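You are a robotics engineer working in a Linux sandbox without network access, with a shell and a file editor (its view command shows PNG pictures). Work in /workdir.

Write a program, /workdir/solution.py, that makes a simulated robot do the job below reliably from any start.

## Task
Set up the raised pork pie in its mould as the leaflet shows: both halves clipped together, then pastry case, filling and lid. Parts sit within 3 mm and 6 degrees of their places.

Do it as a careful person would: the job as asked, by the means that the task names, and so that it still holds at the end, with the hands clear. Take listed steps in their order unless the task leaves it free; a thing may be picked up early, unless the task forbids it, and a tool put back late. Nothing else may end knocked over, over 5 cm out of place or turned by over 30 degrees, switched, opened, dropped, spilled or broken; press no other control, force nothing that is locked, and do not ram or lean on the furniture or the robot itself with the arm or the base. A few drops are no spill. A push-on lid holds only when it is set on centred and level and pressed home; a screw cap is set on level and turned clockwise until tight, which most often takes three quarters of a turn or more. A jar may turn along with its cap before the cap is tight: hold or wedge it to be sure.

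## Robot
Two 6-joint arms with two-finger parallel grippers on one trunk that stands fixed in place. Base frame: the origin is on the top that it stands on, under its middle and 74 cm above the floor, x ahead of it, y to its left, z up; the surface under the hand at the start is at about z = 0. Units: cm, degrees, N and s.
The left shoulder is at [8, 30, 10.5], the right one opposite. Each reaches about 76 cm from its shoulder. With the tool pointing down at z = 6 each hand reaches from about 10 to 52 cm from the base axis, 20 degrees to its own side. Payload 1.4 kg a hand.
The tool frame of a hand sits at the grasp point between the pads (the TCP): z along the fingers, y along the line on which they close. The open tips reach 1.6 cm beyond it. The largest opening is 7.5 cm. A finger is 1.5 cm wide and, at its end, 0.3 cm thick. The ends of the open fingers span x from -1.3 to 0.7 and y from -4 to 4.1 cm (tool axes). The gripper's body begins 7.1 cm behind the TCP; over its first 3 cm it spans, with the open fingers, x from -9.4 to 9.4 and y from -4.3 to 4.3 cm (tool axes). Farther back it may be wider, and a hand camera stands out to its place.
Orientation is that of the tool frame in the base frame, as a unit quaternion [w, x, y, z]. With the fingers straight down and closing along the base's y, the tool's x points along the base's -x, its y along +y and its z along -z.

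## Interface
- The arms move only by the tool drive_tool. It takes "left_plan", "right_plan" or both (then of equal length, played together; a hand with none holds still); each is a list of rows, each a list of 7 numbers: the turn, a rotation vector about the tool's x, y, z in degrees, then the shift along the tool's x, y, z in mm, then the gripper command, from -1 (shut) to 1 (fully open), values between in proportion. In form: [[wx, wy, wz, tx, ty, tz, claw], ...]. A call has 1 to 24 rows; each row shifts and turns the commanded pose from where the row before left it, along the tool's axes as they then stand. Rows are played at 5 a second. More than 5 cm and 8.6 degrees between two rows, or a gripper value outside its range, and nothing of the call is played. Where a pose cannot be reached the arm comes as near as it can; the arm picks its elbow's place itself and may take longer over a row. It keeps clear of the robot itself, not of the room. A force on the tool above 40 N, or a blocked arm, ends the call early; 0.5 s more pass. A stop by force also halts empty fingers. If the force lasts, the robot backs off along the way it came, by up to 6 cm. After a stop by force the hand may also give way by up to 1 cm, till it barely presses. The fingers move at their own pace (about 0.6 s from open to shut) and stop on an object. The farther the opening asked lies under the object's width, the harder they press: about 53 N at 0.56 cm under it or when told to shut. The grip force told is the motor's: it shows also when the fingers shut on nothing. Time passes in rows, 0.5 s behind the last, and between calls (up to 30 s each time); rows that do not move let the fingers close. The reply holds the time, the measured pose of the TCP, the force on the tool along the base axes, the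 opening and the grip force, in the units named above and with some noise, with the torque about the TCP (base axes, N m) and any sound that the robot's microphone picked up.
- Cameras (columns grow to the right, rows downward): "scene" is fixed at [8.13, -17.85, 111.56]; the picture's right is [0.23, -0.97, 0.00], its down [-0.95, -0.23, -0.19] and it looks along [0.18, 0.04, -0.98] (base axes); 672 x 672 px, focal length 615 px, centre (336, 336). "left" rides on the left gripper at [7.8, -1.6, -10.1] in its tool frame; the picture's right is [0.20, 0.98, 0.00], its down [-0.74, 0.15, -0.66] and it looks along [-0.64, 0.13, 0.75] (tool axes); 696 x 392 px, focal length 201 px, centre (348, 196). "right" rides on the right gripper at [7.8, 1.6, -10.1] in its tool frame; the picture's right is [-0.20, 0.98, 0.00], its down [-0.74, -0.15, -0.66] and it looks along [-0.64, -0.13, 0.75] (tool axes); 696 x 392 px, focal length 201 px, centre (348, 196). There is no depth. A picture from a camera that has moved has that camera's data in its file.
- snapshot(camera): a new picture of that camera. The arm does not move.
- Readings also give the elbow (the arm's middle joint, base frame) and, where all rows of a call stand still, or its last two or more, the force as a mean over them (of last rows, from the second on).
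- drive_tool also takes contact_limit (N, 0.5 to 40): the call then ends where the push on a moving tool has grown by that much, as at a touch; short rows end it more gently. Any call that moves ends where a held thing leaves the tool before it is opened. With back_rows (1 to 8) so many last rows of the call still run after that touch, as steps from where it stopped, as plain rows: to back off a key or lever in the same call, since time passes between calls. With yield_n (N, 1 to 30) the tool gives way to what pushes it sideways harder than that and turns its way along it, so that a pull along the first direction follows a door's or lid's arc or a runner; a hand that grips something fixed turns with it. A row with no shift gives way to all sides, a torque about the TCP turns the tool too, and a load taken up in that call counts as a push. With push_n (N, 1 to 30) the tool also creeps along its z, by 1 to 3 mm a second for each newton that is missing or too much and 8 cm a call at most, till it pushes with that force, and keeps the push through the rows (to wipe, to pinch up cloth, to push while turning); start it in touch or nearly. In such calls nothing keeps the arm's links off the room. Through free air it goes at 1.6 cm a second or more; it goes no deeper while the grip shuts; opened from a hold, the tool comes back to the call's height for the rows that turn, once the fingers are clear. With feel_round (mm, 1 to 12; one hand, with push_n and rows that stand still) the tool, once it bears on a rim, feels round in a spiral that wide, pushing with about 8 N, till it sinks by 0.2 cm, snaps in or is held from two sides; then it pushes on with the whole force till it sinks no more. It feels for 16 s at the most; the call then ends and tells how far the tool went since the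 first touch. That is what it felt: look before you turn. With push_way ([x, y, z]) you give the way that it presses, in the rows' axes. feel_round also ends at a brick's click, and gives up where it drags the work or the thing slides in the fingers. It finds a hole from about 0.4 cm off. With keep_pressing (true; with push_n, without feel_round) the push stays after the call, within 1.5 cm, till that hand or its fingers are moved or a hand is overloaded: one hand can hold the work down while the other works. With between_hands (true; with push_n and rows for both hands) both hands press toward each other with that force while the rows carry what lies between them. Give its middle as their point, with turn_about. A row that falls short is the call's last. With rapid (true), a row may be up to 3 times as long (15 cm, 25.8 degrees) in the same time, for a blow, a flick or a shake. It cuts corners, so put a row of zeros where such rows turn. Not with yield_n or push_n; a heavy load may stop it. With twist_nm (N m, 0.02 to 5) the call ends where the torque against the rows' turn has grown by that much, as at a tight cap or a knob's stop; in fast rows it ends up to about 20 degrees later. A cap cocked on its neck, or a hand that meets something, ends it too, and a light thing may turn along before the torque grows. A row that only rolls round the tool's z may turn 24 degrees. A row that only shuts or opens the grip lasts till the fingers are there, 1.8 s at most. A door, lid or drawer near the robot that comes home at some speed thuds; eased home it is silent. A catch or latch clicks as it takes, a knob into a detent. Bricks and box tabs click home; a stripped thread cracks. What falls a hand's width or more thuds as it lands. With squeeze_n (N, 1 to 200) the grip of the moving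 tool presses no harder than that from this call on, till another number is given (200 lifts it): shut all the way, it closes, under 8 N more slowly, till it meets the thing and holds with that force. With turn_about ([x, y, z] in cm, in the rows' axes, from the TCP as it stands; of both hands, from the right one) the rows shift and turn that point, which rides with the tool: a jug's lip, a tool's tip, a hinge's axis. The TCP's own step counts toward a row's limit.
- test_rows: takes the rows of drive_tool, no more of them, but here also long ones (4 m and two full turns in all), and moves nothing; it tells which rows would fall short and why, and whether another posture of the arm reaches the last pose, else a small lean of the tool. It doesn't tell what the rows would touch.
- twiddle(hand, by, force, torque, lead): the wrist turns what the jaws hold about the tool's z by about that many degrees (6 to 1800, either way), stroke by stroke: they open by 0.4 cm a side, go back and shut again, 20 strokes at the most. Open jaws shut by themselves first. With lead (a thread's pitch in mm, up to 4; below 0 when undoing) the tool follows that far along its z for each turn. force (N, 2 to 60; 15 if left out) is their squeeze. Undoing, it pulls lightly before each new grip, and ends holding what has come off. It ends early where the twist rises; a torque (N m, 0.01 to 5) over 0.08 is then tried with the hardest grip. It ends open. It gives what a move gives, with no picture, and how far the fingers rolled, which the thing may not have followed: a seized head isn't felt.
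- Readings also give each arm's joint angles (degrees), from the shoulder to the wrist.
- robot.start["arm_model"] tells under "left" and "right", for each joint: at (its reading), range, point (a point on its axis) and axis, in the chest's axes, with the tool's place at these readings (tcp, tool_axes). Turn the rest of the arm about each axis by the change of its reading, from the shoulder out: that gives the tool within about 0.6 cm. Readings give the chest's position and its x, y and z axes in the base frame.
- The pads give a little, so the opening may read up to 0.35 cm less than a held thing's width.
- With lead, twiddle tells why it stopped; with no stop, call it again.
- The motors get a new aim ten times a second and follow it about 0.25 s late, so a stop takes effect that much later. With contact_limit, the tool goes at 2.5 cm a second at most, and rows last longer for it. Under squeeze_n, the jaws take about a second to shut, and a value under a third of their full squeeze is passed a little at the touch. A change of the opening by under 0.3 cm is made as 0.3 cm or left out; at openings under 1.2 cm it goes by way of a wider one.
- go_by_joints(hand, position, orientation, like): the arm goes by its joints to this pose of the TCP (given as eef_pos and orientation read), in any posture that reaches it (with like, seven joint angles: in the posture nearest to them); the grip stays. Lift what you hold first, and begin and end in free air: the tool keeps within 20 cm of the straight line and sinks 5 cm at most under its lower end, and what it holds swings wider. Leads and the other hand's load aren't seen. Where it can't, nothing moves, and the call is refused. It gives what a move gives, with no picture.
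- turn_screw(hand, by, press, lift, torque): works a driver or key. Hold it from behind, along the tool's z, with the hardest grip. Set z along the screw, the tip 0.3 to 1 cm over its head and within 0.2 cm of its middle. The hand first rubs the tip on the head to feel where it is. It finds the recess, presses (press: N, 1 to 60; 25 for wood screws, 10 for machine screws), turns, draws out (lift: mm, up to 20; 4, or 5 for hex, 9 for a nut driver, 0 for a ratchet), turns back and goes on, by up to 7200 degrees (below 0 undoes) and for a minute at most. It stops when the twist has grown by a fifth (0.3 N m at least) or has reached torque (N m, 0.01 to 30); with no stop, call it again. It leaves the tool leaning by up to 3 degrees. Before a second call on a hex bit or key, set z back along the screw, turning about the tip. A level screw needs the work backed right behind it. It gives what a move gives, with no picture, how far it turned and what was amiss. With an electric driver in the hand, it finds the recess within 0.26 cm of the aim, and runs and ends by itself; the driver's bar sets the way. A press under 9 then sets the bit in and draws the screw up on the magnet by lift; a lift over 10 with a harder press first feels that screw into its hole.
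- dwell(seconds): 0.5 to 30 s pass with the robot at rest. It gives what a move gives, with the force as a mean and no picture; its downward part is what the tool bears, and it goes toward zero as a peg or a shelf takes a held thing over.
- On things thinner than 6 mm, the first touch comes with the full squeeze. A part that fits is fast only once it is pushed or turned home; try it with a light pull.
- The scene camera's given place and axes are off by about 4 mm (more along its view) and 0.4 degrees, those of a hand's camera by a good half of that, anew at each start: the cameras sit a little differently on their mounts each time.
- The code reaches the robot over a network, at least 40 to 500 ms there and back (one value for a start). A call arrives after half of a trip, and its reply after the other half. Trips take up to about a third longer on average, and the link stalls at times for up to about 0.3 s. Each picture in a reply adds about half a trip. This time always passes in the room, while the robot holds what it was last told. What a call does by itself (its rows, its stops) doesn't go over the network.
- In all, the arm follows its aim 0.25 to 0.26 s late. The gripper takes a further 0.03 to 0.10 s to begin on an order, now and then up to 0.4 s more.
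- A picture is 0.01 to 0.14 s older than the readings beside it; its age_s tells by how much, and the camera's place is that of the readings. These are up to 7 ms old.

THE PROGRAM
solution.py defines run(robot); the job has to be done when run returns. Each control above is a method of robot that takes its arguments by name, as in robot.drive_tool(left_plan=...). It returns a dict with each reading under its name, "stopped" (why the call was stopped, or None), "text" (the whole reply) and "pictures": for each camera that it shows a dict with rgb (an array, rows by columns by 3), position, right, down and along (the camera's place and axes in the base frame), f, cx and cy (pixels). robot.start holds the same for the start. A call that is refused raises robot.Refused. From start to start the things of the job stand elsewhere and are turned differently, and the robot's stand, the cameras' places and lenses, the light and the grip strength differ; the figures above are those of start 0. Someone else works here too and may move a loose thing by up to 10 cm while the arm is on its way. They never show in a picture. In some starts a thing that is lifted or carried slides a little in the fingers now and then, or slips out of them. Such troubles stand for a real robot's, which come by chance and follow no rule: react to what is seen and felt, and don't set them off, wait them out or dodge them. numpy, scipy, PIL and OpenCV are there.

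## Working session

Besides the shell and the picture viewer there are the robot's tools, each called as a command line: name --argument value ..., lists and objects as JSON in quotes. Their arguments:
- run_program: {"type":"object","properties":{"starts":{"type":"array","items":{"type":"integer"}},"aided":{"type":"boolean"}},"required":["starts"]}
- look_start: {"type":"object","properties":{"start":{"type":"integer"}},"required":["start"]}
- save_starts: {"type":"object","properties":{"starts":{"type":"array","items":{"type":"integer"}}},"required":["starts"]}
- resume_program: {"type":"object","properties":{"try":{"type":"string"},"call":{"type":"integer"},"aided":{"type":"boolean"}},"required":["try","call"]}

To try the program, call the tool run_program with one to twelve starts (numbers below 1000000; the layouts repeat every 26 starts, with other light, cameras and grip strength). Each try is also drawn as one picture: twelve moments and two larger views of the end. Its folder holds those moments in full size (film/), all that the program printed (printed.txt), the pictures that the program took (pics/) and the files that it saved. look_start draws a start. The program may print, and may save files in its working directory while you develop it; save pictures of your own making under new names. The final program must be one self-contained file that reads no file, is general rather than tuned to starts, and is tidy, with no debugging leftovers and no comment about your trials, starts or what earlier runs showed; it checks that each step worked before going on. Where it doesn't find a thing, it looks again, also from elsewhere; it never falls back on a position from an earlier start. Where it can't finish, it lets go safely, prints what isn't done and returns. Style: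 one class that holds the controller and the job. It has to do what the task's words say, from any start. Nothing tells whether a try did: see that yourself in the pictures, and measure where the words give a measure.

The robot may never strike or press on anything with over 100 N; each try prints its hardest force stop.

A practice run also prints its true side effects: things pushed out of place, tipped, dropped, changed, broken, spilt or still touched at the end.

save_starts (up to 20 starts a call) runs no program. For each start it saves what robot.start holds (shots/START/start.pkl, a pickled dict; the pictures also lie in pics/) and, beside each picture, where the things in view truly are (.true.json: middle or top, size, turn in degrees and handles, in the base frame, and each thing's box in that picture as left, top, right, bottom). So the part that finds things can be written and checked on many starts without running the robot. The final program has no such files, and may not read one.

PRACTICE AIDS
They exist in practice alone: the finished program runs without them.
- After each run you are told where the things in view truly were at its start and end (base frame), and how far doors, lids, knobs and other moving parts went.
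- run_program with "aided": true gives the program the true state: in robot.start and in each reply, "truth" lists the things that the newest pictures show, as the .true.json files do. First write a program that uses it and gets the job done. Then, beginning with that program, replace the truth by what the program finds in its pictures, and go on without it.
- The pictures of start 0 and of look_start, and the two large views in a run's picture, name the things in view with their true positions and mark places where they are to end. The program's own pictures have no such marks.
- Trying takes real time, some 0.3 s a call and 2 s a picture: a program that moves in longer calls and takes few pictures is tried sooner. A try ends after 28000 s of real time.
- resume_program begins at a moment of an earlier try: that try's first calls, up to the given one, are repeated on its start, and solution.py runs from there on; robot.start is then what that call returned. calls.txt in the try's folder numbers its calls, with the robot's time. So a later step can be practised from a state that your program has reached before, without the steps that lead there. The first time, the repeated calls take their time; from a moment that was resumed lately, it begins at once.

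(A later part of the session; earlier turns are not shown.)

```bash
cd /workdir && ls && wc -l src/*.py dev/pie.py && cat dev/inject.json
```

```text
build.sh
dev
pics
runs
shots
solution.py
src
start0
stub.py
tools
   214 src/a_geometry.py
   311 src/b_shapes.py
   274 src/c_vision.py
   494 src/d_see.py
   238 src/e_move.py
   211 src/f_plan.py
   389 src/g_job.py
  2131 dev/pie.py
  4262 total
{"clip":3,"until":"case","frac":[0.25,1.0],"max":6}
```

```bash
cd /workdir && cat src/g_job.py
```

```text
    # ------------------------------------------------------------ handling

    def approach(self, part):
        """Brings a hand over a part, and gives the take; or finds the part in place after all."""
        take = self.choose_take(part)
        for _ in range(4):
            hand, hover = self.lookout(part, take)
            self.park(self.other(hand))
            hand.opening = 7.5
            self.travel(hand, hover)
            self.inspect(hand, part)
            take = None if self.is_seated(part) else self.choose_take(part)
            if not take and self.is_down(part):
                part.placed = True
            if part.placed:
                return None
            if not take:
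                self.give_up_on(part, 'cannot be reached')
            gap, angle = apart(hover, self.lookout(part, take)[1])
            if take.hand is hand and gap < 3.5 and angle < 35:
                hand.opening = take.grip.opening
                self.tried_grips.append(take.grip)
                return take
        raise Setback(f'the {part.kind.name} keeps moving')

    def pick(self, part, take):
        """Takes a part and lifts it."""
        hand = take.hand
        for height in (3, 0):
            goal = within_reach(hand.arm, self.backed_off(part.pose @ take.on_part, height), 0)
            self.glide(hand, goal, pace=1.2)
            before = part.pose
            self.look(hand, self.on_its_own(part))
            if part.support < SURE or apart(before, part.pose)[0] > 1:
                raise Setback(f'the {part.kind.name} is not where it was')
        self.settle(hand, part.pose @ take.on_part, (0.2, 0.2))
        self.look(hand, self.on_its_own(part))
        self.close_on(hand, part, take.grip)
        self.glide(hand, within_reach(hand.arm, self.backed_off(hand.pose, 3), 0), pace=0.8)
        self.look(hand)

    def close_on(self, hand, part, grip):
        """Shuts the fingers, which centre the part between them, and checks their width."""
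        sort = part.kind
        off = inv(hand.pose) @ part.pose @ grip.pose
        self.set_fingers(hand, 0, rows=8, squeeze_n=sort.squeeze)
        if not 0.68 * grip.width < hand.width < grip.width + 0.45:
            raise Setback(f'the fingers missed the {sort.name}')
        hand.part, hand.grip, hand.mesh, hand.support = part, grip, sort.mesh, 0
        hand.sunk = hand.bumped = part.put_in = False
        hand.hold = hand.grasp = (frame(off[:3, 3] * (1, 0, 1), rotvec(off) * (0, 1, 0))
                                  @ inv(grip.pose))

    def let_go(self, hand, extra=1.2):
        """Opens the fingers a little round the part; higher up, if a rim is in their way."""
        self.leave_hand(hand)
        opening = min(max(hand.width, hand.grip.width) + extra, 7.5)
        self.set_fingers(hand, opening, rows=3)
        for _ in range(3):
            if hand.width < opening - 0.35:
                self.set_fingers(hand, hand.width - 0.4, rows=3)
                self.dip(hand, -0.6)
                self.set_fingers(hand, opening, rows=3)

    def line_up(self, hand, goal, tolerance, away=UP, moves=6):
        """Steers the tool to the pose that `goal` gives, looking after each move."""
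        for _ in range(moves):
            if norm(self.misses(hand, hand.pose, goal(), tolerance)).max() < 1:
                return
            if norm(self.misses(hand, hand.pose, goal(), (0.5, 0.5))).max() > 1:
                self.glide(hand, goal(), pace=0.8)
            else:
                self.settle(hand, goal(), tolerance, away)
            self.watch_mould(hand)
        if norm(self.misses(hand, hand.pose, goal(), tolerance)).max() > 4:
            raise Setback('the hand cannot be lined up')

    def height_over(self, hand, goal):
        """How far the held part's foot is above where it would be with the tool at the goal."""
        return (self.key_points(hand, hand.pose) - self.key_points(hand, goal))[:4, 2].mean()

    def put_aside(self, hand):
        """Stands the held part on the board, to be taken in another way, or else puts it back."""
        part = hand.part
        release = self.good_stopover(part, hand, hand.grip, hand.hold)
        if release is None:
            release = part.pose
        self.travel(hand, within_reach(hand.arm, shift(z=2.5) @ release @ inv(hand.hold)))
        self.look(hand)
        self.glide(hand, within_reach(hand.arm, shift(z=0.7) @ release @ inv(hand.hold), 0), pace=0.6)
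        self.look(hand)
        points = apply(hand.pose @ hand.hold, part.kind.points)
        by_its_ends = abs(hand.pose[2, 1]) > 0.6
        gap = 0.15 if by_its_ends else 0.3 if part.kind is FILLING else -0.05
        self.dip(hand, (points[:, 2] - self.ground(points)).min() - gap)
        if by_its_ends:
            self.let_go(hand, 0.7)
            self.glide(hand, within_reach(hand.arm, self.drawn_back(hand.pose), 0), pace=0.4)
        else:
            self.let_go(hand)
        part.pose = self.at_rest(part.kind, levelled(part.pose, 0) if tilt(part.pose) < 45 else part.pose)
        self.glide(hand, within_reach(hand.arm, shift(z=3.5) @ hand.pose), pace=1)

    def slide_in(self, hand, tool):
        """Feels for the plate beside a half's place, then swings the half in by the wrist."""
        outward = (tool() @ hand.hold)[:3, 1]
        self.line_up(hand, lambda: self.short_of(hand, tool(z=0.6), -0.7 * outward, WRIST),
                     (0.25, 0.15), outward + UP)
        self.dip(hand, self.height_over(hand, tool()) + 0.25)
        floor = self.height_over(hand, tool())
        self.dip(hand, -0.2)
        for press in (0.05, 0.15, 0.25):
            goal = tool(y=-press - 0.1 * len(self.placed(HALF)), z=floor + 0.2)
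            self.nudge(hand, self.best_turn(hand, goal, (0.1, 0.5), [WRIST]), outward, free=False)
            self.watch_mould(hand)
            flanges = apply(inv(tool() @ hand.hold) @ hand.pose @ hand.hold, [(6, 0, 0), (-6, 0, 0)])
            if flanges[:, 1].max() < 0.13 and abs(flanges[:, 0].mean()) < 0.2:
                break
        self.dip(hand, max(0.15, self.height_over(hand, tool(z=floor)) + 0.1), run_up=0)

    def lower_in(self, hand, tool):
        """Finds the mouth of the held part's place with a short dip, then takes it down."""
        sort = hand.part.kind
        out, probe = 0.25 * (sort is CLIP), sort.mouth - 0.6
        for x, y in ((0, 0), (0, 0), (0.12, 0), (-0.12, 0), (0, 0.1), (0, -0.1)):
            self.line_up(hand, lambda: self.short_of(hand, tool(out + x, y, sort.mouth), -0.6 * UP,
                                                     SHOULDER), (sort.leeway, 0.2))
            self.dip(hand, self.height_over(hand, tool(z=probe)))
            hand.bumped = True
            self.watch_mould(hand)
            if self.height_over(hand, tool(z=probe)) < 0.3:
                break
            self.dip(hand, -0.7)
            self.watch_mould(hand)
        else:
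            raise Setback(f'the {sort.name} does not go in')
        hand.sunk, drop = True, self.drop_of(hand)
        for height in np.linspace(probe, drop, 1 + max(1, round((probe - drop) / 1.8)))[1:]:
            self.glide(hand, tool(out, 0, height), pace=0.4, free=False)
            self.watch_mould(hand)
            if self.height_over(hand, tool(z=height)) > 0.5:
                raise Setback(f'the {sort.name} sticks on its way down')

    @staticmethod
    def drop_of(hand):
        """How high over its place the held part is let go: the fingers stay out of any rim."""
        sort = hand.part.kind
        if sort not in (CASE, FILLING):
            return sort.drop
        return sort.mouth + 0.4 - apply(inv(hand.hold), FINGERTIPS)[:, 2].min()

    def held_place(self, hand, x=0.0, z=0.0):
        """The tool's pose with the held part so far from the leaflet's place for it."""
        place = self.place_near(hand.part.kind, hand.pose @ hand.hold)
        return place @ shift(x, 0, z) @ inv(hand.hold)

    def push_home(self, hand):
        """Slides a clip that is on its flanges inward to its place, and sets it down."""
        for press in (0, 0.1, 0.2):
            if (inv(self.held_place(hand) @ hand.hold) @ hand.pose @ hand.hold)[0, 3] < 0.12:
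                break
            self.glide(hand, self.held_place(hand, -press, 0.2), pace=0.4, free=False)
            self.watch_mould(hand)
        self.dip(hand, max(0.1, self.height_over(hand, self.held_place(hand)) + 0.05), run_up=0)

    def poise(self, hand):
        """Holds the case or the filling right over its place, to let it down the last bit."""
        def goal():
            return self.held_place(hand, z=self.drop_of(hand))

        self.line_up(hand, goal, (0.12, 0.2), moves=3)
        if self.height_over(hand, goal()) < -0.25:
            self.dip(hand, self.height_over(hand, goal()))

    def seat(self, hand, planned):
        """Carries the held part to its place."""
        part, sort = hand.part, hand.part.kind

        def tool(x=0.0, y=0.0, z=0.0):
            seat = min(self.seats(part), key=lambda seat: apart(seat, planned)[1])
            return seat @ shift(x, y, z) @ inv(hand.hold)

        def above():
            pose = tool(y=1.1, z=6.4) if sort is HALF else tool(z=sort.mouth + 1.5)
            return within_reach(hand.arm, pose)

        self.travel(hand, above())
        self.watch_mould(hand, anew=True)
        if self.base.support < SURE:
            self.survey()
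            self.travel(hand, above())
            self.watch_mould(hand, anew=True)
        self.line_up(hand, above, (0.4, 0.5) if sort is HALF else (1, 1))
        if sort is HALF:
            self.slide_in(hand, tool)
        else:
            self.lower_in(hand, tool)
        if sort in (CASE, FILLING):
            self.poise(hand)

    def true_up(self, part, take):
        """Shuts the fingers just where a part belongs, which pushes it there from close by."""
        hand = take.hand

        def goal():
            return self.place_near(part.kind, part.pose) @ take.on_part

        for height in (3, 0):
            self.glide(hand, within_reach(hand.arm, self.backed_off(goal(), height), 0), pace=1)
            self.watch_mould(hand)
        self.line_up(hand, goal, (0.1, 0.25))
        self.close_on(hand, part, take.grip)
        hand.sunk = True
        self.watch_mould(hand)

    def leave_in_place(self, hand):
        """Lets go of a part that is in its place, and checks it and the parts before it."""
        part, sort = hand.part, hand.part.kind
        if sort is CLIP:
            self.push_home(hand)
        self.let_go(hand)
        if sort is LID:  # its soft chimney may have sat nearer to one finger; both now centre it
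            for opening in (hand.grip.width + 0.05, hand.opening):
                self.set_fingers(hand, opening, rows=5)
        part.pose, part.put_in = levelled(part.pose, self.place_near(sort, part.pose)[2, 3]), True
        self.glide(hand, within_reach(hand.arm, self.backed_off(hand.pose, 4), 0), pace=1)
        view = self.inspect(hand, part)
        for other in self.placed(HALF) + self.placed(CLIP):
            self.check_unmoved(view, other)
        if not self.is_seated(part):
            print('The {} is {:.1f} cm and {:.0f} degrees off its place.'.format(
                sort.name, *self.misfit(part)))
            part.doubts += 1

    def check_unmoved(self, view, part):
        """Has a placed part looked at again if it seems to have been pushed away."""
        self.focus(view, [part])
        found = self.seated_fit(view, part)
        if found.support > 0.35 and found.shown > 0.3:
            part.pose = found.pose
            if not self.is_near_place(part, (0.35 + 0.1 * part.doubts, 6)):
                part.placed, part.doubts = False, part.doubts + 1

    def is_seated(self, part):
        """Counts a part as placed if it is near enough; each correction makes it more lenient."""
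        leniency = 1 + 0.25 * max(0, part.doubts - 1)
        if self.is_near_place(part, leniency * np.array(part.kind.tolerance)):
            part.placed, self.tried_grips = True, []
        return part.placed

    # ------------------------------------------------------------ the steps

    def get_bearings(self):
        """Finds the board roughly, to move the arms clear of it, and then again in full view."""
        view = self.scene_view(anew=True)
        for hand in self.hands:
            self.choose_berth(hand, view)
            self.park(hand)
        self.scene_view(anew=True)

    def survey(self):
        for hand in self.hands:
            self.park(hand)
        self.take_stock(self.scene_view())

    def hunches(self, part):
        """Where to look first for a missing part: where it left the hand, and at the mould."""
        poses = self.seats(part) if part.put_in or part.kind in FOODS else []
        if part.left_at is not None:
            fallen = self.at_rest(part.kind, levelled(part.left_at, 0))
            poses.insert(len(poses) * (norm((fallen - self.base.pose)[:2, 3]) < 6), fallen)
        return [pose for pose in poses if not self.is_mirage(part.kind, pose)]

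    def hunt(self, part):
        """Looks for a missing part with the arms elsewhere: from above, and from the hands."""
        for hand, bearing in itertools.product(self.hands, (0, -50, 50)):
            self.park(self.other(hand))
            self.travel(hand, within_reach(hand.arm, shift(z=4) @ self.beside_foot(hand, bearing)))
            self.take_stock(self.scene_view())
            if part.pose is None:
                found = self.search(self.look(hand), part, hand.pose[:3, 3], 25)
                part.pose = found.pose if found and found.rating >= 0.4 else None
            if part.pose is not None:
                return
        self.mirages.clear()
        if part is not self.base and part.put_in:
            print(f'The {part.kind.name} was let go in its place, and shows nowhere else.')
            part.pose, part.placed, part.doubts = self.seats(part)[0], True, 2
        raise Setback(f'the {part.kind.name} is not in sight')

    def to_do(self):
        return [part for part in self.parts if not part.placed]

    def next_part(self):
        """The first part that is not in place, or its twin while that one gives trouble."""
        twins = [part for part in self.to_do() if part.kind is self.to_do()[0].kind]
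        return min(twins, key=lambda part: part.tries // 4)

    def empty_hands(self):
        for hand in self.hands:
            if hand.part:
                self.put_aside(hand)

    def step(self):
        """Takes the next part to its place, or to where it can be taken there from."""
        self.empty_hands()
        self.survey()
        if not self.to_do():
            return
        part = self.next_part()
        if self.base.pose is None:
            self.hunt(self.base)
        if part.pose is None:
            part.pose = next(iter(self.hunches(part)), None)
        if part.pose is None:
            self.hunt(part)
        take = self.approach(part)
        if take and self.is_down(part):
            self.true_up(part, take)
            self.leave_in_place(take.hand)
        elif take:
            self.pick(part, take)
            if take.seat is not None:
                self.fit_in(take)

    def fit_in(self, take):
        """Seats the held part. A mishap may shift halves that are not yet held by the case."""
        try:
            self.seat(take.hand, take.seat)
        except Setback:
            for half in [] if self.placed(CASE) else self.placed(HALF):
                half.placed = False
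            raise
        self.leave_in_place(take.hand)

    def back_off(self):
        """Lifts the hands clear after a setback."""
        for hand in self.hands:
            if not hand.part and hand.opening == 0:
                self.set_fingers(hand, hand.width + 1.2)
            if hand.pose[2, 3] < 14:
                way = UP if abs(hand.pose[2, 1]) > 0.6 else self.way_out(hand.pose)
                lifted = frame((6 if hand.part else 4) * way) @ hand.pose
                self.glide(hand, within_reach(hand.arm, lifted, 0), pace=0.8)
            hand.sunk = False

    def set_down(self):
        """Lowers what is still held straight down, as far as there is room, and lets it go."""
        for hand in self.hands:
            if hand.part:
                obstacles, goal = self.obstacles(hand), hand.pose
                while min(self.load_clearance(hand.mesh, goal @ hand.hold, obstacles),
                          self.clearance(hand, goal, hand.width + 1.2, obstacles)) > 0.4:
                    goal = shift(z=-0.2) @ goal
                self.glide(hand, within_reach(hand.arm, goal, 0), pace=0.8)
                self.let_go(hand)
        self.back_off()

    def attempt(self, action):
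        """Does something; after a setback, backs off and gives False."""
        try:
            action()
            return True
        except Setback as setback:
            print(f'Setback: {setback}.')
            if action != self.back_off:
                self.attempt(self.back_off)
            return False

    def insist(self, action):
        return any(self.attempt(action) for _ in range(3))

    def run(self):
        self.insist(self.get_bearings)
        while self.board is not None and self.to_do() and self.next_part().tries < 12:
            self.next_part().tries += 1
            self.attempt(self.step)
            if not self.to_do():
                self.insist(self.survey)
        if self.board is not None and self.to_do():
            if not self.insist(self.empty_hands):
                self.insist(self.set_down)
            self.insist(self.survey)
        left = ', '.join(part.kind.name for part in self.to_do())
        print(f'Not in place: {left}.' if left else 'The pie is set up.')


def run(robot):
    PieMaker(robot).run()
```

```bash
cd /workdir && cat src/a_geometry.py src/b_shapes.py
```

```text
"""Sets up a raised pork pie: two mould halves, two clips, pastry case, filling and lid.

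Things are found by laying the outlines of their shapes on the edges in the pictures. Each
picture from a hand also locates that hand over the red board, which corrects the arm's
readings. Lengths are in cm, angles in degrees, and a pose is a 4 x 4 matrix.
"""
import itertools
import math
from types import SimpleNamespace as Record

import cv2
import numpy as np
from scipy.spatial import ConvexHull
from scipy.spatial.transform import Rotation


# ---------------------------------------------------------------- poses

UP = np.array([0, 0, 1.0])


def rot(vector):
    return cv2.Rodrigues(np.radians(np.asarray(vector, float)))[0]


def rotvec(pose):
    return np.degrees(Rotation.from_matrix(pose[:3, :3]).as_rotvec())


def frame(position=(0, 0, 0), turn=None):
    pose = np.eye(4)
    pose[:3, 3] = position
    if turn is not None:
        pose[:3, :3] = rot(turn)
    return pose


def spin(x=0, y=0, z=0):
    return frame(turn=(x, y, z))


def shift(x=0, y=0, z=0):
    return frame((x, y, z))


def inv(pose):
    inverse = np.eye(4)
    inverse[:3, :3] = pose[:3, :3].T
    inverse[:3, 3] = -pose[:3, :3].T @ pose[:3, 3]
    return inverse


def apply(pose, points):
    return np.asarray(points) @ pose[:3, :3].T + pose[:3, 3]


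def norm(vectors):
    return np.linalg.norm(vectors, axis=-1)


def unit(vectors):
    return vectors / (norm(vectors)[..., None] + 1e-12)


def turned_about(pose, point, turn):
    """The pose turned by a rotation vector of the room about a point of the room."""
    return frame(point, turn) @ frame(-np.asarray(point)) @ pose


def swung(pose, point, start, end):
    """The pose turned about a point, so that one direction of the room goes over into another."""
    axis = np.cross(start, end)
    return turned_about(pose, point, unit(axis) * math.degrees(math.atan2(norm(axis), start @ end)))


def apart(first, second):
    """Distance and angle between two poses."""
    step = inv(first) @ second
    return norm(step[:3, 3]), norm(rotvec(step))


def heading(pose):
    return math.degrees(math.atan2(pose[1, 0], pose[0, 0]))


def tilt(pose):
    return math.degrees(math.acos(np.clip(pose[2, 2], -1, 1)))


def levelled(pose, height):
    return frame((*pose[:2, 3], height), (0, 0, heading(pose)))


def laid_flat(pose, point):
    """The pose turned about a point till the steepest of its axes is vertical."""
    axis = np.abs(pose[2, :3]).argmax()
    return swung(pose, point, pose[:3, axis] * np.sign(pose[2, axis]), UP)


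def is_flat(pose):
    return np.abs(pose[2, :3]).max() > math.cos(math.radians(1.5))


def ramp(value, low, high):
    return np.clip((value - low) / (high - low), 0, 1)


def square_grid(half, step):
    marks = np.arange(-half, half + step / 2, step)
    return np.array([(x, y, 0) for x in marks for y in marks])


def eased(length, pace, braking):
    """Shares of a way, in steps up to `pace` long that grow from a creep and shrink to one."""
    for count in itertools.count(2):
        steps = np.minimum(pace, 0.25 * np.minimum(1.7 ** np.arange(count),
                                                   braking ** np.arange(count)[::-1]))
        if steps.sum() >= length:
            return np.cumsum(steps) / steps.sum()


# ---------------------------------------------------------------- arms

# Joints: turret, shoulder, elbow, wrist pitch, wrist side, wrist roll.
JOINT_LOW = np.array([-140, -80, 28, -88, -88, -118.0])
JOINT_HIGH = np.array([140, 110, 170, 88, 88, 118.0])
FRICTION = np.array([0.27, 0.5, 0.55, 0.35, 0.3, 0.4])  # how far a joint trails its aim
RUN_UP = 0.6  # a joint that sticks makes no turn shorter than this
SHOULDER, WRIST = [1], [3, 4, 5]
POINTING_DOWN = np.diag([-1.0, 1, -1, 1])


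def arm_geometry(start, side):
    model = start['arm_model'][side]
    points = np.array(model['point']) + start['chest position']
    tool = frame(np.array(model['tcp']) + start['chest position'])
    tool[:3, :3] = np.array(model['tool_axes']).T
    roll_axis = np.array(model['axis'][6])
    wrist = points[6] + roll_axis * ((points[5] - points[6]) @ roll_axis)
    upper, fore = points[3] - points[1], points[4] - points[3]
    return Record(foot=np.r_[points[0, :2], points[1, 2]], out=norm((points[1] - points[0])[:2]),
                  upper=norm(upper), fore=norm(fore), link=norm(wrist - points[4]),
                  bend=math.degrees(math.acos(unit(upper) @ unit(fore))) - model['at'][3],
                  wrist=apply(inv(tool), wrist))


def joints_for(arm, pose):
    """Joint angles for a pose of the tool; out of reach, the elbow comes out past its limit."""
    x, y, z = (pose[:3, :3] @ arm.wrist + pose[:3, 3] - arm.foot).tolist()
    turret = math.atan2(y, x)
    c, s = math.cos(turret), math.sin(turret)
    radial, sideways, up = (np.array([[c, s, 0], [-s, c, 0], [0, 0, 1]]) @ pose[:3, :3]).tolist()
    pitch = (math.atan2(radial[2], up[2]) + 0.5) % math.tau - 0.5
    c, s = math.cos(pitch), math.sin(pitch)
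    side = -math.asin(max(-1, min(1, sideways[2])))
    roll = math.atan2(s * up[1] - c * radial[1], c * radial[0] - s * up[0])
    reach, rise = math.hypot(x, y) - arm.out - arm.link * s, z - arm.link * c
    fold = (reach ** 2 + rise ** 2 - arm.upper ** 2 - arm.fore ** 2) / (2 * arm.upper * arm.fore)
    fold = math.acos(max(-1, min(1, fold)))
    shoulder = math.atan2(reach, rise) - math.atan2(
        arm.fore * math.sin(fold), arm.upper + arm.fore * math.cos(fold))
    elbow = fold - math.radians(arm.bend)
    return np.degrees([turret, shoulder, elbow, pitch - shoulder - elbow, side, roll])


def links_at(arm, joints):
    """Frames of the upper arm, forearm, wrist link and tool."""
    upper = frame(arm.foot, (0, 0, joints[0])) @ frame((arm.out, 0, 0), (0, joints[1], 0))
    fore = upper @ frame((0, 0, arm.upper), (0, joints[2] + arm.bend, 0))
    link = fore @ frame((0, 0, arm.fore), (0, joints[3] - arm.bend, 0))
    wrist = link @ frame((0, 0, arm.link), (joints[4], 0, 0)) @ spin(z=joints[5])
    return upper, fore, link, wrist @ frame(-arm.wrist)


def tool_at(arm, joints):
    return links_at(arm, joints)[-1]


def slack(arm, pose):
    """How far the joint nearest to a limit is from it at this pose."""
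    joints = joints_for(arm, pose)
    return min((joints - JOINT_LOW).min(), (JOINT_HIGH - joints).min())


def within_reach(arm, pose, margin=3):
    """The pose, leaning away from the arm's foot as far as it takes to reach it."""
    turret = math.radians(joints_for(arm, pose)[0])
    axis = np.array([math.sin(turret), -math.cos(turret), 0])
    best, most = pose, -math.inf
    for lean in range(0, 46, 3):
        leaning = turned_about(pose, pose[:3, 3], lean * axis)
        spare = slack(arm, leaning)
        if spare > most + 0.5 or spare >= margin:
            best, most = leaning, spare
        if spare >= margin:
            break
    return best


def poses_between(arm, start, end, shares):
    """Poses on the way: the tool swings round the arm's foot and turns as the joints do."""
    ends = []
    for pose in (start, end):
        x, y, z = pose[:3, 3] - arm.foot
        ends.append(np.r_[math.atan2(y, x), math.hypot(x, y), z, joints_for(arm, pose)])
    poses = []
    for share in shares:
        bearing, radius, height, *joints = ends[0] + share * (ends[1] - ends[0])
        pose = tool_at(arm, joints)
        pose[:3, 3] = arm.foot + (radius * math.cos(bearing), radius * math.sin(bearing), height)
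        poses.append(within_reach(arm, pose, margin=0))
    return poses


# ---------------------------------------------------------------- shapes

def oval(a, b, z, corners=32):
    angles = np.arange(corners) * math.tau / corners
    return np.c_[a * np.cos(angles), b * np.sin(angles), np.full(corners, z)]


def ovals(*sizes):
    return [oval(*size) for size in sizes]


def rounded(a, b, z, radius):
    angles = np.radians(np.concatenate([90 * k + np.linspace(0, 90, 5) for k in range(4)]))
    signs = np.repeat([(1, 1), (-1, 1), (-1, -1), (1, -1)], 5, axis=0)
    points = signs * (a - radius, b - radius) + radius * np.c_[np.cos(angles), np.sin(angles)]
    return np.c_[points, np.full(20, z)]


def oblong(x0, x1, y0, y1, z):
    return np.array([(x0, y0, z), (x1, y0, z), (x1, y1, z), (x0, y1, z)], float)


def block(x0, x1, y0, y1, z0, z1):
    return [oblong(x0, x1, y0, y1, z0), oblong(x0, x1, y0, y1, z1)]


def solid(*lofts, crease=35, cue=None, rim_only=False):
    """A mesh of closed pieces, each skinned over a list of rings.

    The cue rates the colours on both sides of an edge in a picture as this thing's border.
    """
    corners, faces = np.zeros((0, 3)), np.zeros((0, 3), int)
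    for rings in lofts:
        n, points = len(rings[0]), np.vstack(rings)
        last = len(points) - n
        skin = [(0, i + 1, i) for i in range(1, n - 1)]
        skin += [(last, last + i, last + i + 1) for i in range(1, n - 1)]
        for a in range(last):
            b = a - a % n + (a + 1) % n
            skin += [(a, b, b + n), (a, b + n, a + n)]
        skin = np.array(skin)
        if np.linalg.det(points[skin]).sum() < 0:
            skin = skin[:, ::-1]
        corners, faces = np.vstack([corners, points]), np.vstack([faces, skin + len(corners)])
    a, b, c = corners[faces].transpose(1, 0, 2)
    normals = unit(np.cross(b - a, c - a))
    neighbours = {}
    for index, face in enumerate(faces.tolist()):
        for i in range(3):
            neighbours.setdefault(tuple(sorted((face[i], face[i - 1]))), []).append(index)
    edges, sides = np.array(list(neighbours)), np.array(list(neighbours.values()))
    flatness = (normals[sides[:, 0]] * normals[sides[:, 1]]).sum(1)
    bent = flatness < 0.99999
    middle = (corners.min(0) + corners.max(0)) / 2
    return Record(corners=corners, faces=faces, normals=normals, levels=(normals * a).sum(1),
                  edges=edges[bent], sides=sides[bent], cue=cue, rim_only=rim_only,
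                  sharp=flatness[bent] < math.cos(math.radians(crease)),
                  middle=middle, size=np.ptp(corners, axis=0), radius=norm(corners - middle).max())


def squashed(mesh, axis, ratio):
    stretch = np.eye(3) + (ratio - 1) * np.outer(axis, axis)
    corners = mesh.middle + (mesh.corners - mesh.middle) @ stretch
    normals = unit(mesh.normals @ np.linalg.inv(stretch))
    levels = (normals * corners[mesh.faces[:, 0]]).sum(1)
    return Record(**{**vars(mesh), 'corners': corners, 'normals': normals, 'levels': levels})


def surface_points(mesh, spacing=0.4):
    points = []
    for a, b, c in mesh.corners[mesh.faces]:
        steps = np.linspace(0, 1, int(max(norm(b - a), norm(c - a)) / spacing * 1.5) + 2)
        u, v = (grid.ravel()[:, None] for grid in np.meshgrid(steps, steps))
        points.append(a + u * (b - a) + u * v * (c - b))
    points = np.vstack(points)
    return points[np.unique(np.round(points / spacing), axis=0, return_index=True)[1]]


def redness(colour):
    return (colour[..., 0] - np.maximum(colour[..., 1], colour[..., 2])) / (colour[..., 0] + 12)


def yellowness(colour):
    return (np.minimum(colour[..., 0], colour[..., 1]) - colour[..., 2]) / (colour[..., 0] + 12)


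def is_red(colour):
    return ramp(redness(colour), 0.24, 0.36)


def is_pastry(colour):
    return ramp(yellowness(colour), 0.07, 0.12) * ramp(redness(colour), 0.28, 0.18)


def is_meat(colour):
    red = redness(colour)
    return ramp(red, 0.08, 0.14) * ramp(red, 0.41, 0.33) * ramp(yellowness(colour), 0.12, 0.07)


def is_brass(colour):
    return ramp(yellowness(colour), 0.1, 0.2)


def is_steel(colour):
    return 1 - is_pastry(colour)


def board_border(inside, outside):
    darker = ramp(outside[..., 0] / (inside[..., 0] + 1), 0.85, 0.72)
    return is_red(inside) * np.maximum(1 - is_red(outside), darker)


def plate_border(inside, outside):
    return (1 - is_red(inside)) * (0.3 + 0.7 * is_red(outside))


def meat_border(inside, outside):
    paler = ramp((inside[..., 1] + 8) / (outside[..., 1] + 8), 1.08, 1.3)
    return np.maximum(is_meat(inside) * (1 - 0.7 * is_meat(outside)), paler * is_red(outside))


def finger_border(inside, outside):
    return ramp(inside.max(-1), 110, 80) * ramp(outside.max(-1) - inside.max(-1), 10, 30)


def half_mesh():
    angles = np.linspace(0, math.pi, 21)[1:-1]
    inner = [(6.6, 0), (4.5, 0), *zip(4.5 * np.cos(angles), 3.1 * np.sin(angles))]
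    outer = [(6.6, 0.2), (4.7, 0.2), *zip(4.7 * np.cos(angles), 3.3 * np.sin(angles))]
    inner += [(-4.5, 0), (-6.6, 0)]
    outer += [(-4.7, 0.2), (-6.6, 0.2)]
    return solid([np.array([(*i, 0), (*o, 0), (*o, 5.2), (*i, 5.2)]) for i, o in zip(inner, outer)])


def clip_mesh():
    """A capped channel, open toward -x, whose jaws taper at the foot."""
    outer = [(-0.8, 0.6), (0.8, 0.6), (0.8, -0.6), (-0.8, -0.6)]
    inner = [(-0.8, 0.3, 0.5), (0.5, 0.3, 0.2), (0.5, -0.3, 0.2), (-0.8, -0.3, 0.5)]
    return solid([np.array([i, (*o, 0), (*o, 5.3), (*i[:2], 5.3)]) for i, o in zip(inner, outer)],
                 block(-0.8, 0.8, -0.6, 0.6, 5.3, 5.6))


def lid_mesh():
    """A plug under a fluted disc with a six-sided chimney."""
    def flutes(z):
        return np.where(np.arange(48)[:, None] % 2, oval(4.32, 2.92, z, 48), oval(4.59, 3.19, z, 48))

    return solid([oval(3.8, 2.4, 0, 48), oval(3.8, 2.4, 0.7, 48), flutes(0.7), flutes(1.3),
                  oval(0.5, 0.5, 1.3, 48)],
                 [oval(r, r, z, 6) for r, z in [(0.97, 1.3), (0.97, 2.8), (0.64, 2.8), (0.64, 1.31)]],
                 crease=80)


def finger_mesh(side, margin=0.0):
    sections = [(1.59 + margin, -0.48, 0.33, 0.31), (1.44, -0.77, 0.57, 0.24),
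                (-0.4, -2.24, 0.55, 0.57), (-2, -3.27, 0.67, 0.91), (-4, -4.73, 0.64, 1.82)]
    if margin:
        sections.append((-7, -9, 1.1, 2))
    return solid([oblong(back - margin, front + margin, 0, side * (thick + margin), z)
                  for z, back, front, thick in sections], cue=finger_border, rim_only=True)


FINGERTIPS = np.array([(-0.6, 0, 1.6), (0.45, 0, 1.6)])


def hand_boxes(opening):
    """Low and high corners of boxes that enclose the fingers, body, camera and wrist."""
    boxes = [(-9.9, 1.4, -4.4, 4.4, -12, -6.5), (1.4, 10.2, -4, 4, -13, -7),
             (-9, 0, -4.5, 4.5, -22, -12)]
    for back, thick, z0, z1 in [(-1.1, 0.33, 1, 1.6), (-1.7, 0.45, 0.3, 1), (-2.2, 0.6, -0.4, 0.3),
                                (-3.3, 0.9, -2, -0.4), (-4.8, 1.8, -4, -2), (-7, 2, -5.5, -4),
                                (-9.6, 2, -8, -5.5)]:
        near, far = opening / 2, opening / 2 + thick
        boxes += [(back, 0.65, near, far, z0, z1), (back, 0.65, -far, -near, z0, z1)]
    boxes = np.array(boxes)
    return boxes[:, 0::2], boxes[:, 1::2]


def box_gap(low, high, points):
    """Distance from the nearest point to the nearest box, counted up to 3 cm."""
    points = points[((points > low.min(0) - 3) & (points < high.max(0) + 3)).all(1)][:, None]
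    return norm(np.maximum(0, np.maximum(low - points, points - high))).min(initial=3)


def meets_itself(arm, tool):
    """Whether the gripper's body or its camera comes too near the arm's foot or upper arm."""
    upper = links_at(arm, joints_for(arm, tool))[0]
    low, high = hand_boxes(0)
    for link, length, margins in ((upper, 21, (4.9, 2.2)), (frame(arm.foot), -10.5, (7.9, 3.5))):
        axis = apply(inv(tool) @ link, np.linspace((0, 0, 0), length * UP, 12))
        gaps = norm(np.maximum(0, np.maximum(low[:2] - axis[:, None], axis[:, None] - high[:2])))
        if (gaps < margins).any():
            return True
    return False


ON_ITS_SIDE, ON_ITS_BACK = spin(x=90), spin(x=-90)
LEANS = (-10, 0, -20, 10, -30, -45, 20, 32)


def pinches(point, across, depth, width, opening, cost=0, leans=LEANS):
    """Ways to close the fingers along the heading `across`, `depth` deep below a top point."""
    side_view = np.array([(back + share * (0.57 - back), 0, z) for share in (0, 1)
                          for z in np.arange(1.5, -2, -0.05) for back in [0.8 * z - 1.92]])
    grips = []
    for lean, turn in itertools.product(leans, (-90, 90)):
        tool = POINTING_DOWN @ spin(y=lean)
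        x, _, z = apply(tool, side_view).T
        touching = x[z < z.min() + depth]
        tool[:3, 3] = -(touching.min() + touching.max()) / 2, 0, -z.min() - depth
        grips.append(Record(pose=frame(point, (0, 0, across + turn)) @ tool, width=width,
                            opening=opening, cost=cost + ((lean + 8) / 15) ** 2, rest=None))
    return grips


def end_pinches(mesh, depth, x=0.0, rest=ON_ITS_SIDE):
    """Ways to take a thing that has fallen over by its top and its foot."""
    length, top = mesh.size[2], apply(rest, mesh.corners)[:, 2].max()
    grips = pinches((x, apply(rest, mesh.middle)[1], top), 90, depth, length, length + 2)
    return [Record(**{**vars(grip), 'pose': inv(rest) @ grip.pose}) for grip in grips]


def clip_sides(along, leans, stays_lying):
    """Ways to take a clip, so far along from its foot, as it lies on one of its long faces."""
    grips = []
    for roll, width, height in [(0, 1.2, 1.6), (90, 1.6, 1.2), (180, 1.2, 1.6), (270, 1.6, 1.2)]:
        rest = spin(y=90) @ spin(z=roll)
        for grip in pinches((along, 0, height / 2), 90, height - 0.4, width, width + 1.6,
                            20 * stays_lying, leans):
            grip.pose, grip.rest = inv(rest) @ grip.pose, rest if stays_lying else None
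            grips.append(grip)
    return grips


def half_grips():
    grips = []
    for angle, cost in [(90, 0), (70, 2), (110, 2), (50, 6), (130, 6)]:
        c, s = math.cos(math.radians(angle)), math.sin(math.radians(angle))
        across = math.degrees(math.atan2(s / 3.2, c / 4.6))
        grips += pinches((4.6 * c, 3.2 * s, 5.2), across, 2.2, 0.2, 2.6, cost)
    return grips


def kind(name, mesh, tint, reversible=False, **traits):
    """What all things of one sort share.

    twins, flips: turns that leave it looking the same; rests: its turns standing and fallen over;
    grips, spare_grips: poses of the tool on it; lying_grips: those to stand it up with;
    turning_grips: those to lay it down at another heading with; squeeze: their force in N;
    topple: a tilt from which it falls onto its foot;
    mouth, drop: its heights over its place where it enters and where it is let go;
    leeway: how well it has to be lined up; play: the spread of its pose in the fingers;
    tolerance: the misfit in cm and degrees from which it is corrected;
    allowance: what is added to its rating in its place, for edges that are faint there.
    """
    defaults = dict(twins=[np.eye(4), spin(z=180)], tinted=0.8, rests=[np.eye(4)], grips=[],
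                    lying_grips=[], spare_grips=[], turning_grips=[], tolerance=(0.25, 4.5),
                    allowance=0.1)
    points = surface_points(mesh)
    return Record(name=name, mesh=mesh, tint=tint, points=points, centre=points.mean(0),
                  flips=[np.eye(4)] + reversible * [shift(z=mesh.size[2]) @ spin(y=180)],
                  **{**defaults, **traits})


BOARD_TOP = 1.5
BOARD = solid(block(-27.88, 27.88, -13.88, 13.88, 1.49, BOARD_TOP), cue=board_border, rim_only=True)
BOARD_ROUGH = solid(block(-28, 28, -14, 14, 0, BOARD_TOP), rim_only=True,
                    cue=lambda inside, outside: is_red(inside) * (1 - is_red(outside)))
FINGERS = {side: finger_mesh(side) for side in (1, -1)}
FINGER_COVERS = {side: finger_mesh(side, margin=0.15) for side in (1, -1)}
HAND_COVER = solid(block(-9.6, 1.2, -5.6, 5.6, -21, -5.6))
LINK_COVER = solid(block(-5.5, 5.5, -5.5, 5.5, -5, 30))
FOOT_COVER = solid(block(-5, 5, -5.5, 5.5, -10.5, 0), block(-5, 5, -11, 11, -10.5, -10))
POLE = solid([oval(r, r, z, 12) + (x, 0, 0) for x, z, r in [
    (0, 0, 5.5), (0, 6, 5.5), (0, 6.1, 3), (0, 12, 3), (-16.5, 55.5, 3), (-12, 70, 5)]])

PLATE_MESH = solid([rounded(8, 4.5, z, 2) for z in (0.29, 0.3)], cue=plate_border, rim_only=True)
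HALF_MESH = half_mesh()
CASE_MESH = solid(ovals((4.18, 2.78, 0), (4.38, 2.98, 0.2), (4.38, 2.98, 5.6), (4, 2.6, 5.6),
                        (4, 2.6, 0.5)), crease=50)
FILLING_MESH = solid(ovals((3.09, 1.72, 0), (3.64, 2.27, 0.5), (3.64, 2.27, 3.55),
                           (3.14, 1.77, 4.1)), cue=meat_border, rim_only=True)

BASE = kind('mould base', PLATE_MESH, lambda colour: 1 - is_red(colour))
HALF = kind('mould half', HALF_MESH, is_steel, reversible=True, twins=[np.eye(4)],
            rests=[np.eye(4), ON_ITS_SIDE, ON_ITS_BACK], grips=half_grips(),
            lying_grips=end_pinches(HALF_MESH, 0.9) + [
                grip for x in (-5.3, 5.3) for grip in end_pinches(HALF_MESH, 0.9, x, ON_ITS_BACK)],
            squeeze=200, topple=21, mouth=0.5, drop=0.1, play=(0.03, 0.03, 0.04, 2.5, 2, 1))
CLIP = kind('mould clip', clip_mesh(), is_brass, twins=[np.eye(4)], tinted=0.3,
            rests=[np.eye(4), spin(y=90)], grips=pinches((0, 0, 5.6), 90, 1.8, 1.2, 3),
            lying_grips=[grip for grip in clip_sides(4.5, (-37, -32), False) if grip.pose[2, 2] < 0],
            turning_grips=(clip_sides(2.8, (-10, 5, -25), True) + clip_sides(1.1, (-37, -10), True)
                           + clip_sides(4.5, (-10,), True)),
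            squeeze=200, mouth=5.2, drop=0.05, leeway=0.14, play=(0.03, 0.03, 0.06, 1, 1, 1))
CASE = kind('pastry case', CASE_MESH, is_pastry, rests=[np.eye(4), ON_ITS_SIDE],
            grips=pinches((0, 0, 5.6), 90, 1.4, 6, 7.5), lying_grips=end_pinches(CASE_MESH, 1.6),
            squeeze=5, topple=20, mouth=4.9, drop=1.1, leeway=0.1,
            play=(0.3, 0.05, 0.3, 1.5, 2, 3), tolerance=(0.5, 10), allowance=-0.1)
FILLING = kind('pork filling', FILLING_MESH, is_meat, reversible=True,
               rests=[np.eye(4), ON_ITS_SIDE], grips=pinches((0, 0, 4.1), 90, 1.5, 4.54, 6.6),
               spare_grips=pinches((0, 0, 4.1), 0, 1.9, 7.28, 7.5, cost=8),
               lying_grips=end_pinches(FILLING_MESH, 1.6), squeeze=5, topple=28, mouth=5.1,
               drop=2.7, leeway=0.15, play=(0.3, 0.05, 0.3, 1.5, 0.5, 2), tolerance=(0.9, 20),
               allowance=0.3)
LID = kind('pastry lid', lid_mesh(), is_pastry,
           grips=[grip for across in (90, 30, 150)
                  for grip in pinches((0, 0, 2.8), across, 1.2, 1.9, 4)],
           squeeze=3, mouth=0.7, drop=0.05, leeway=0.1, play=(0.03, 0.03, 0.06, 1.5, 1.5, 2),
           tolerance=(0.23, 4.5))
```

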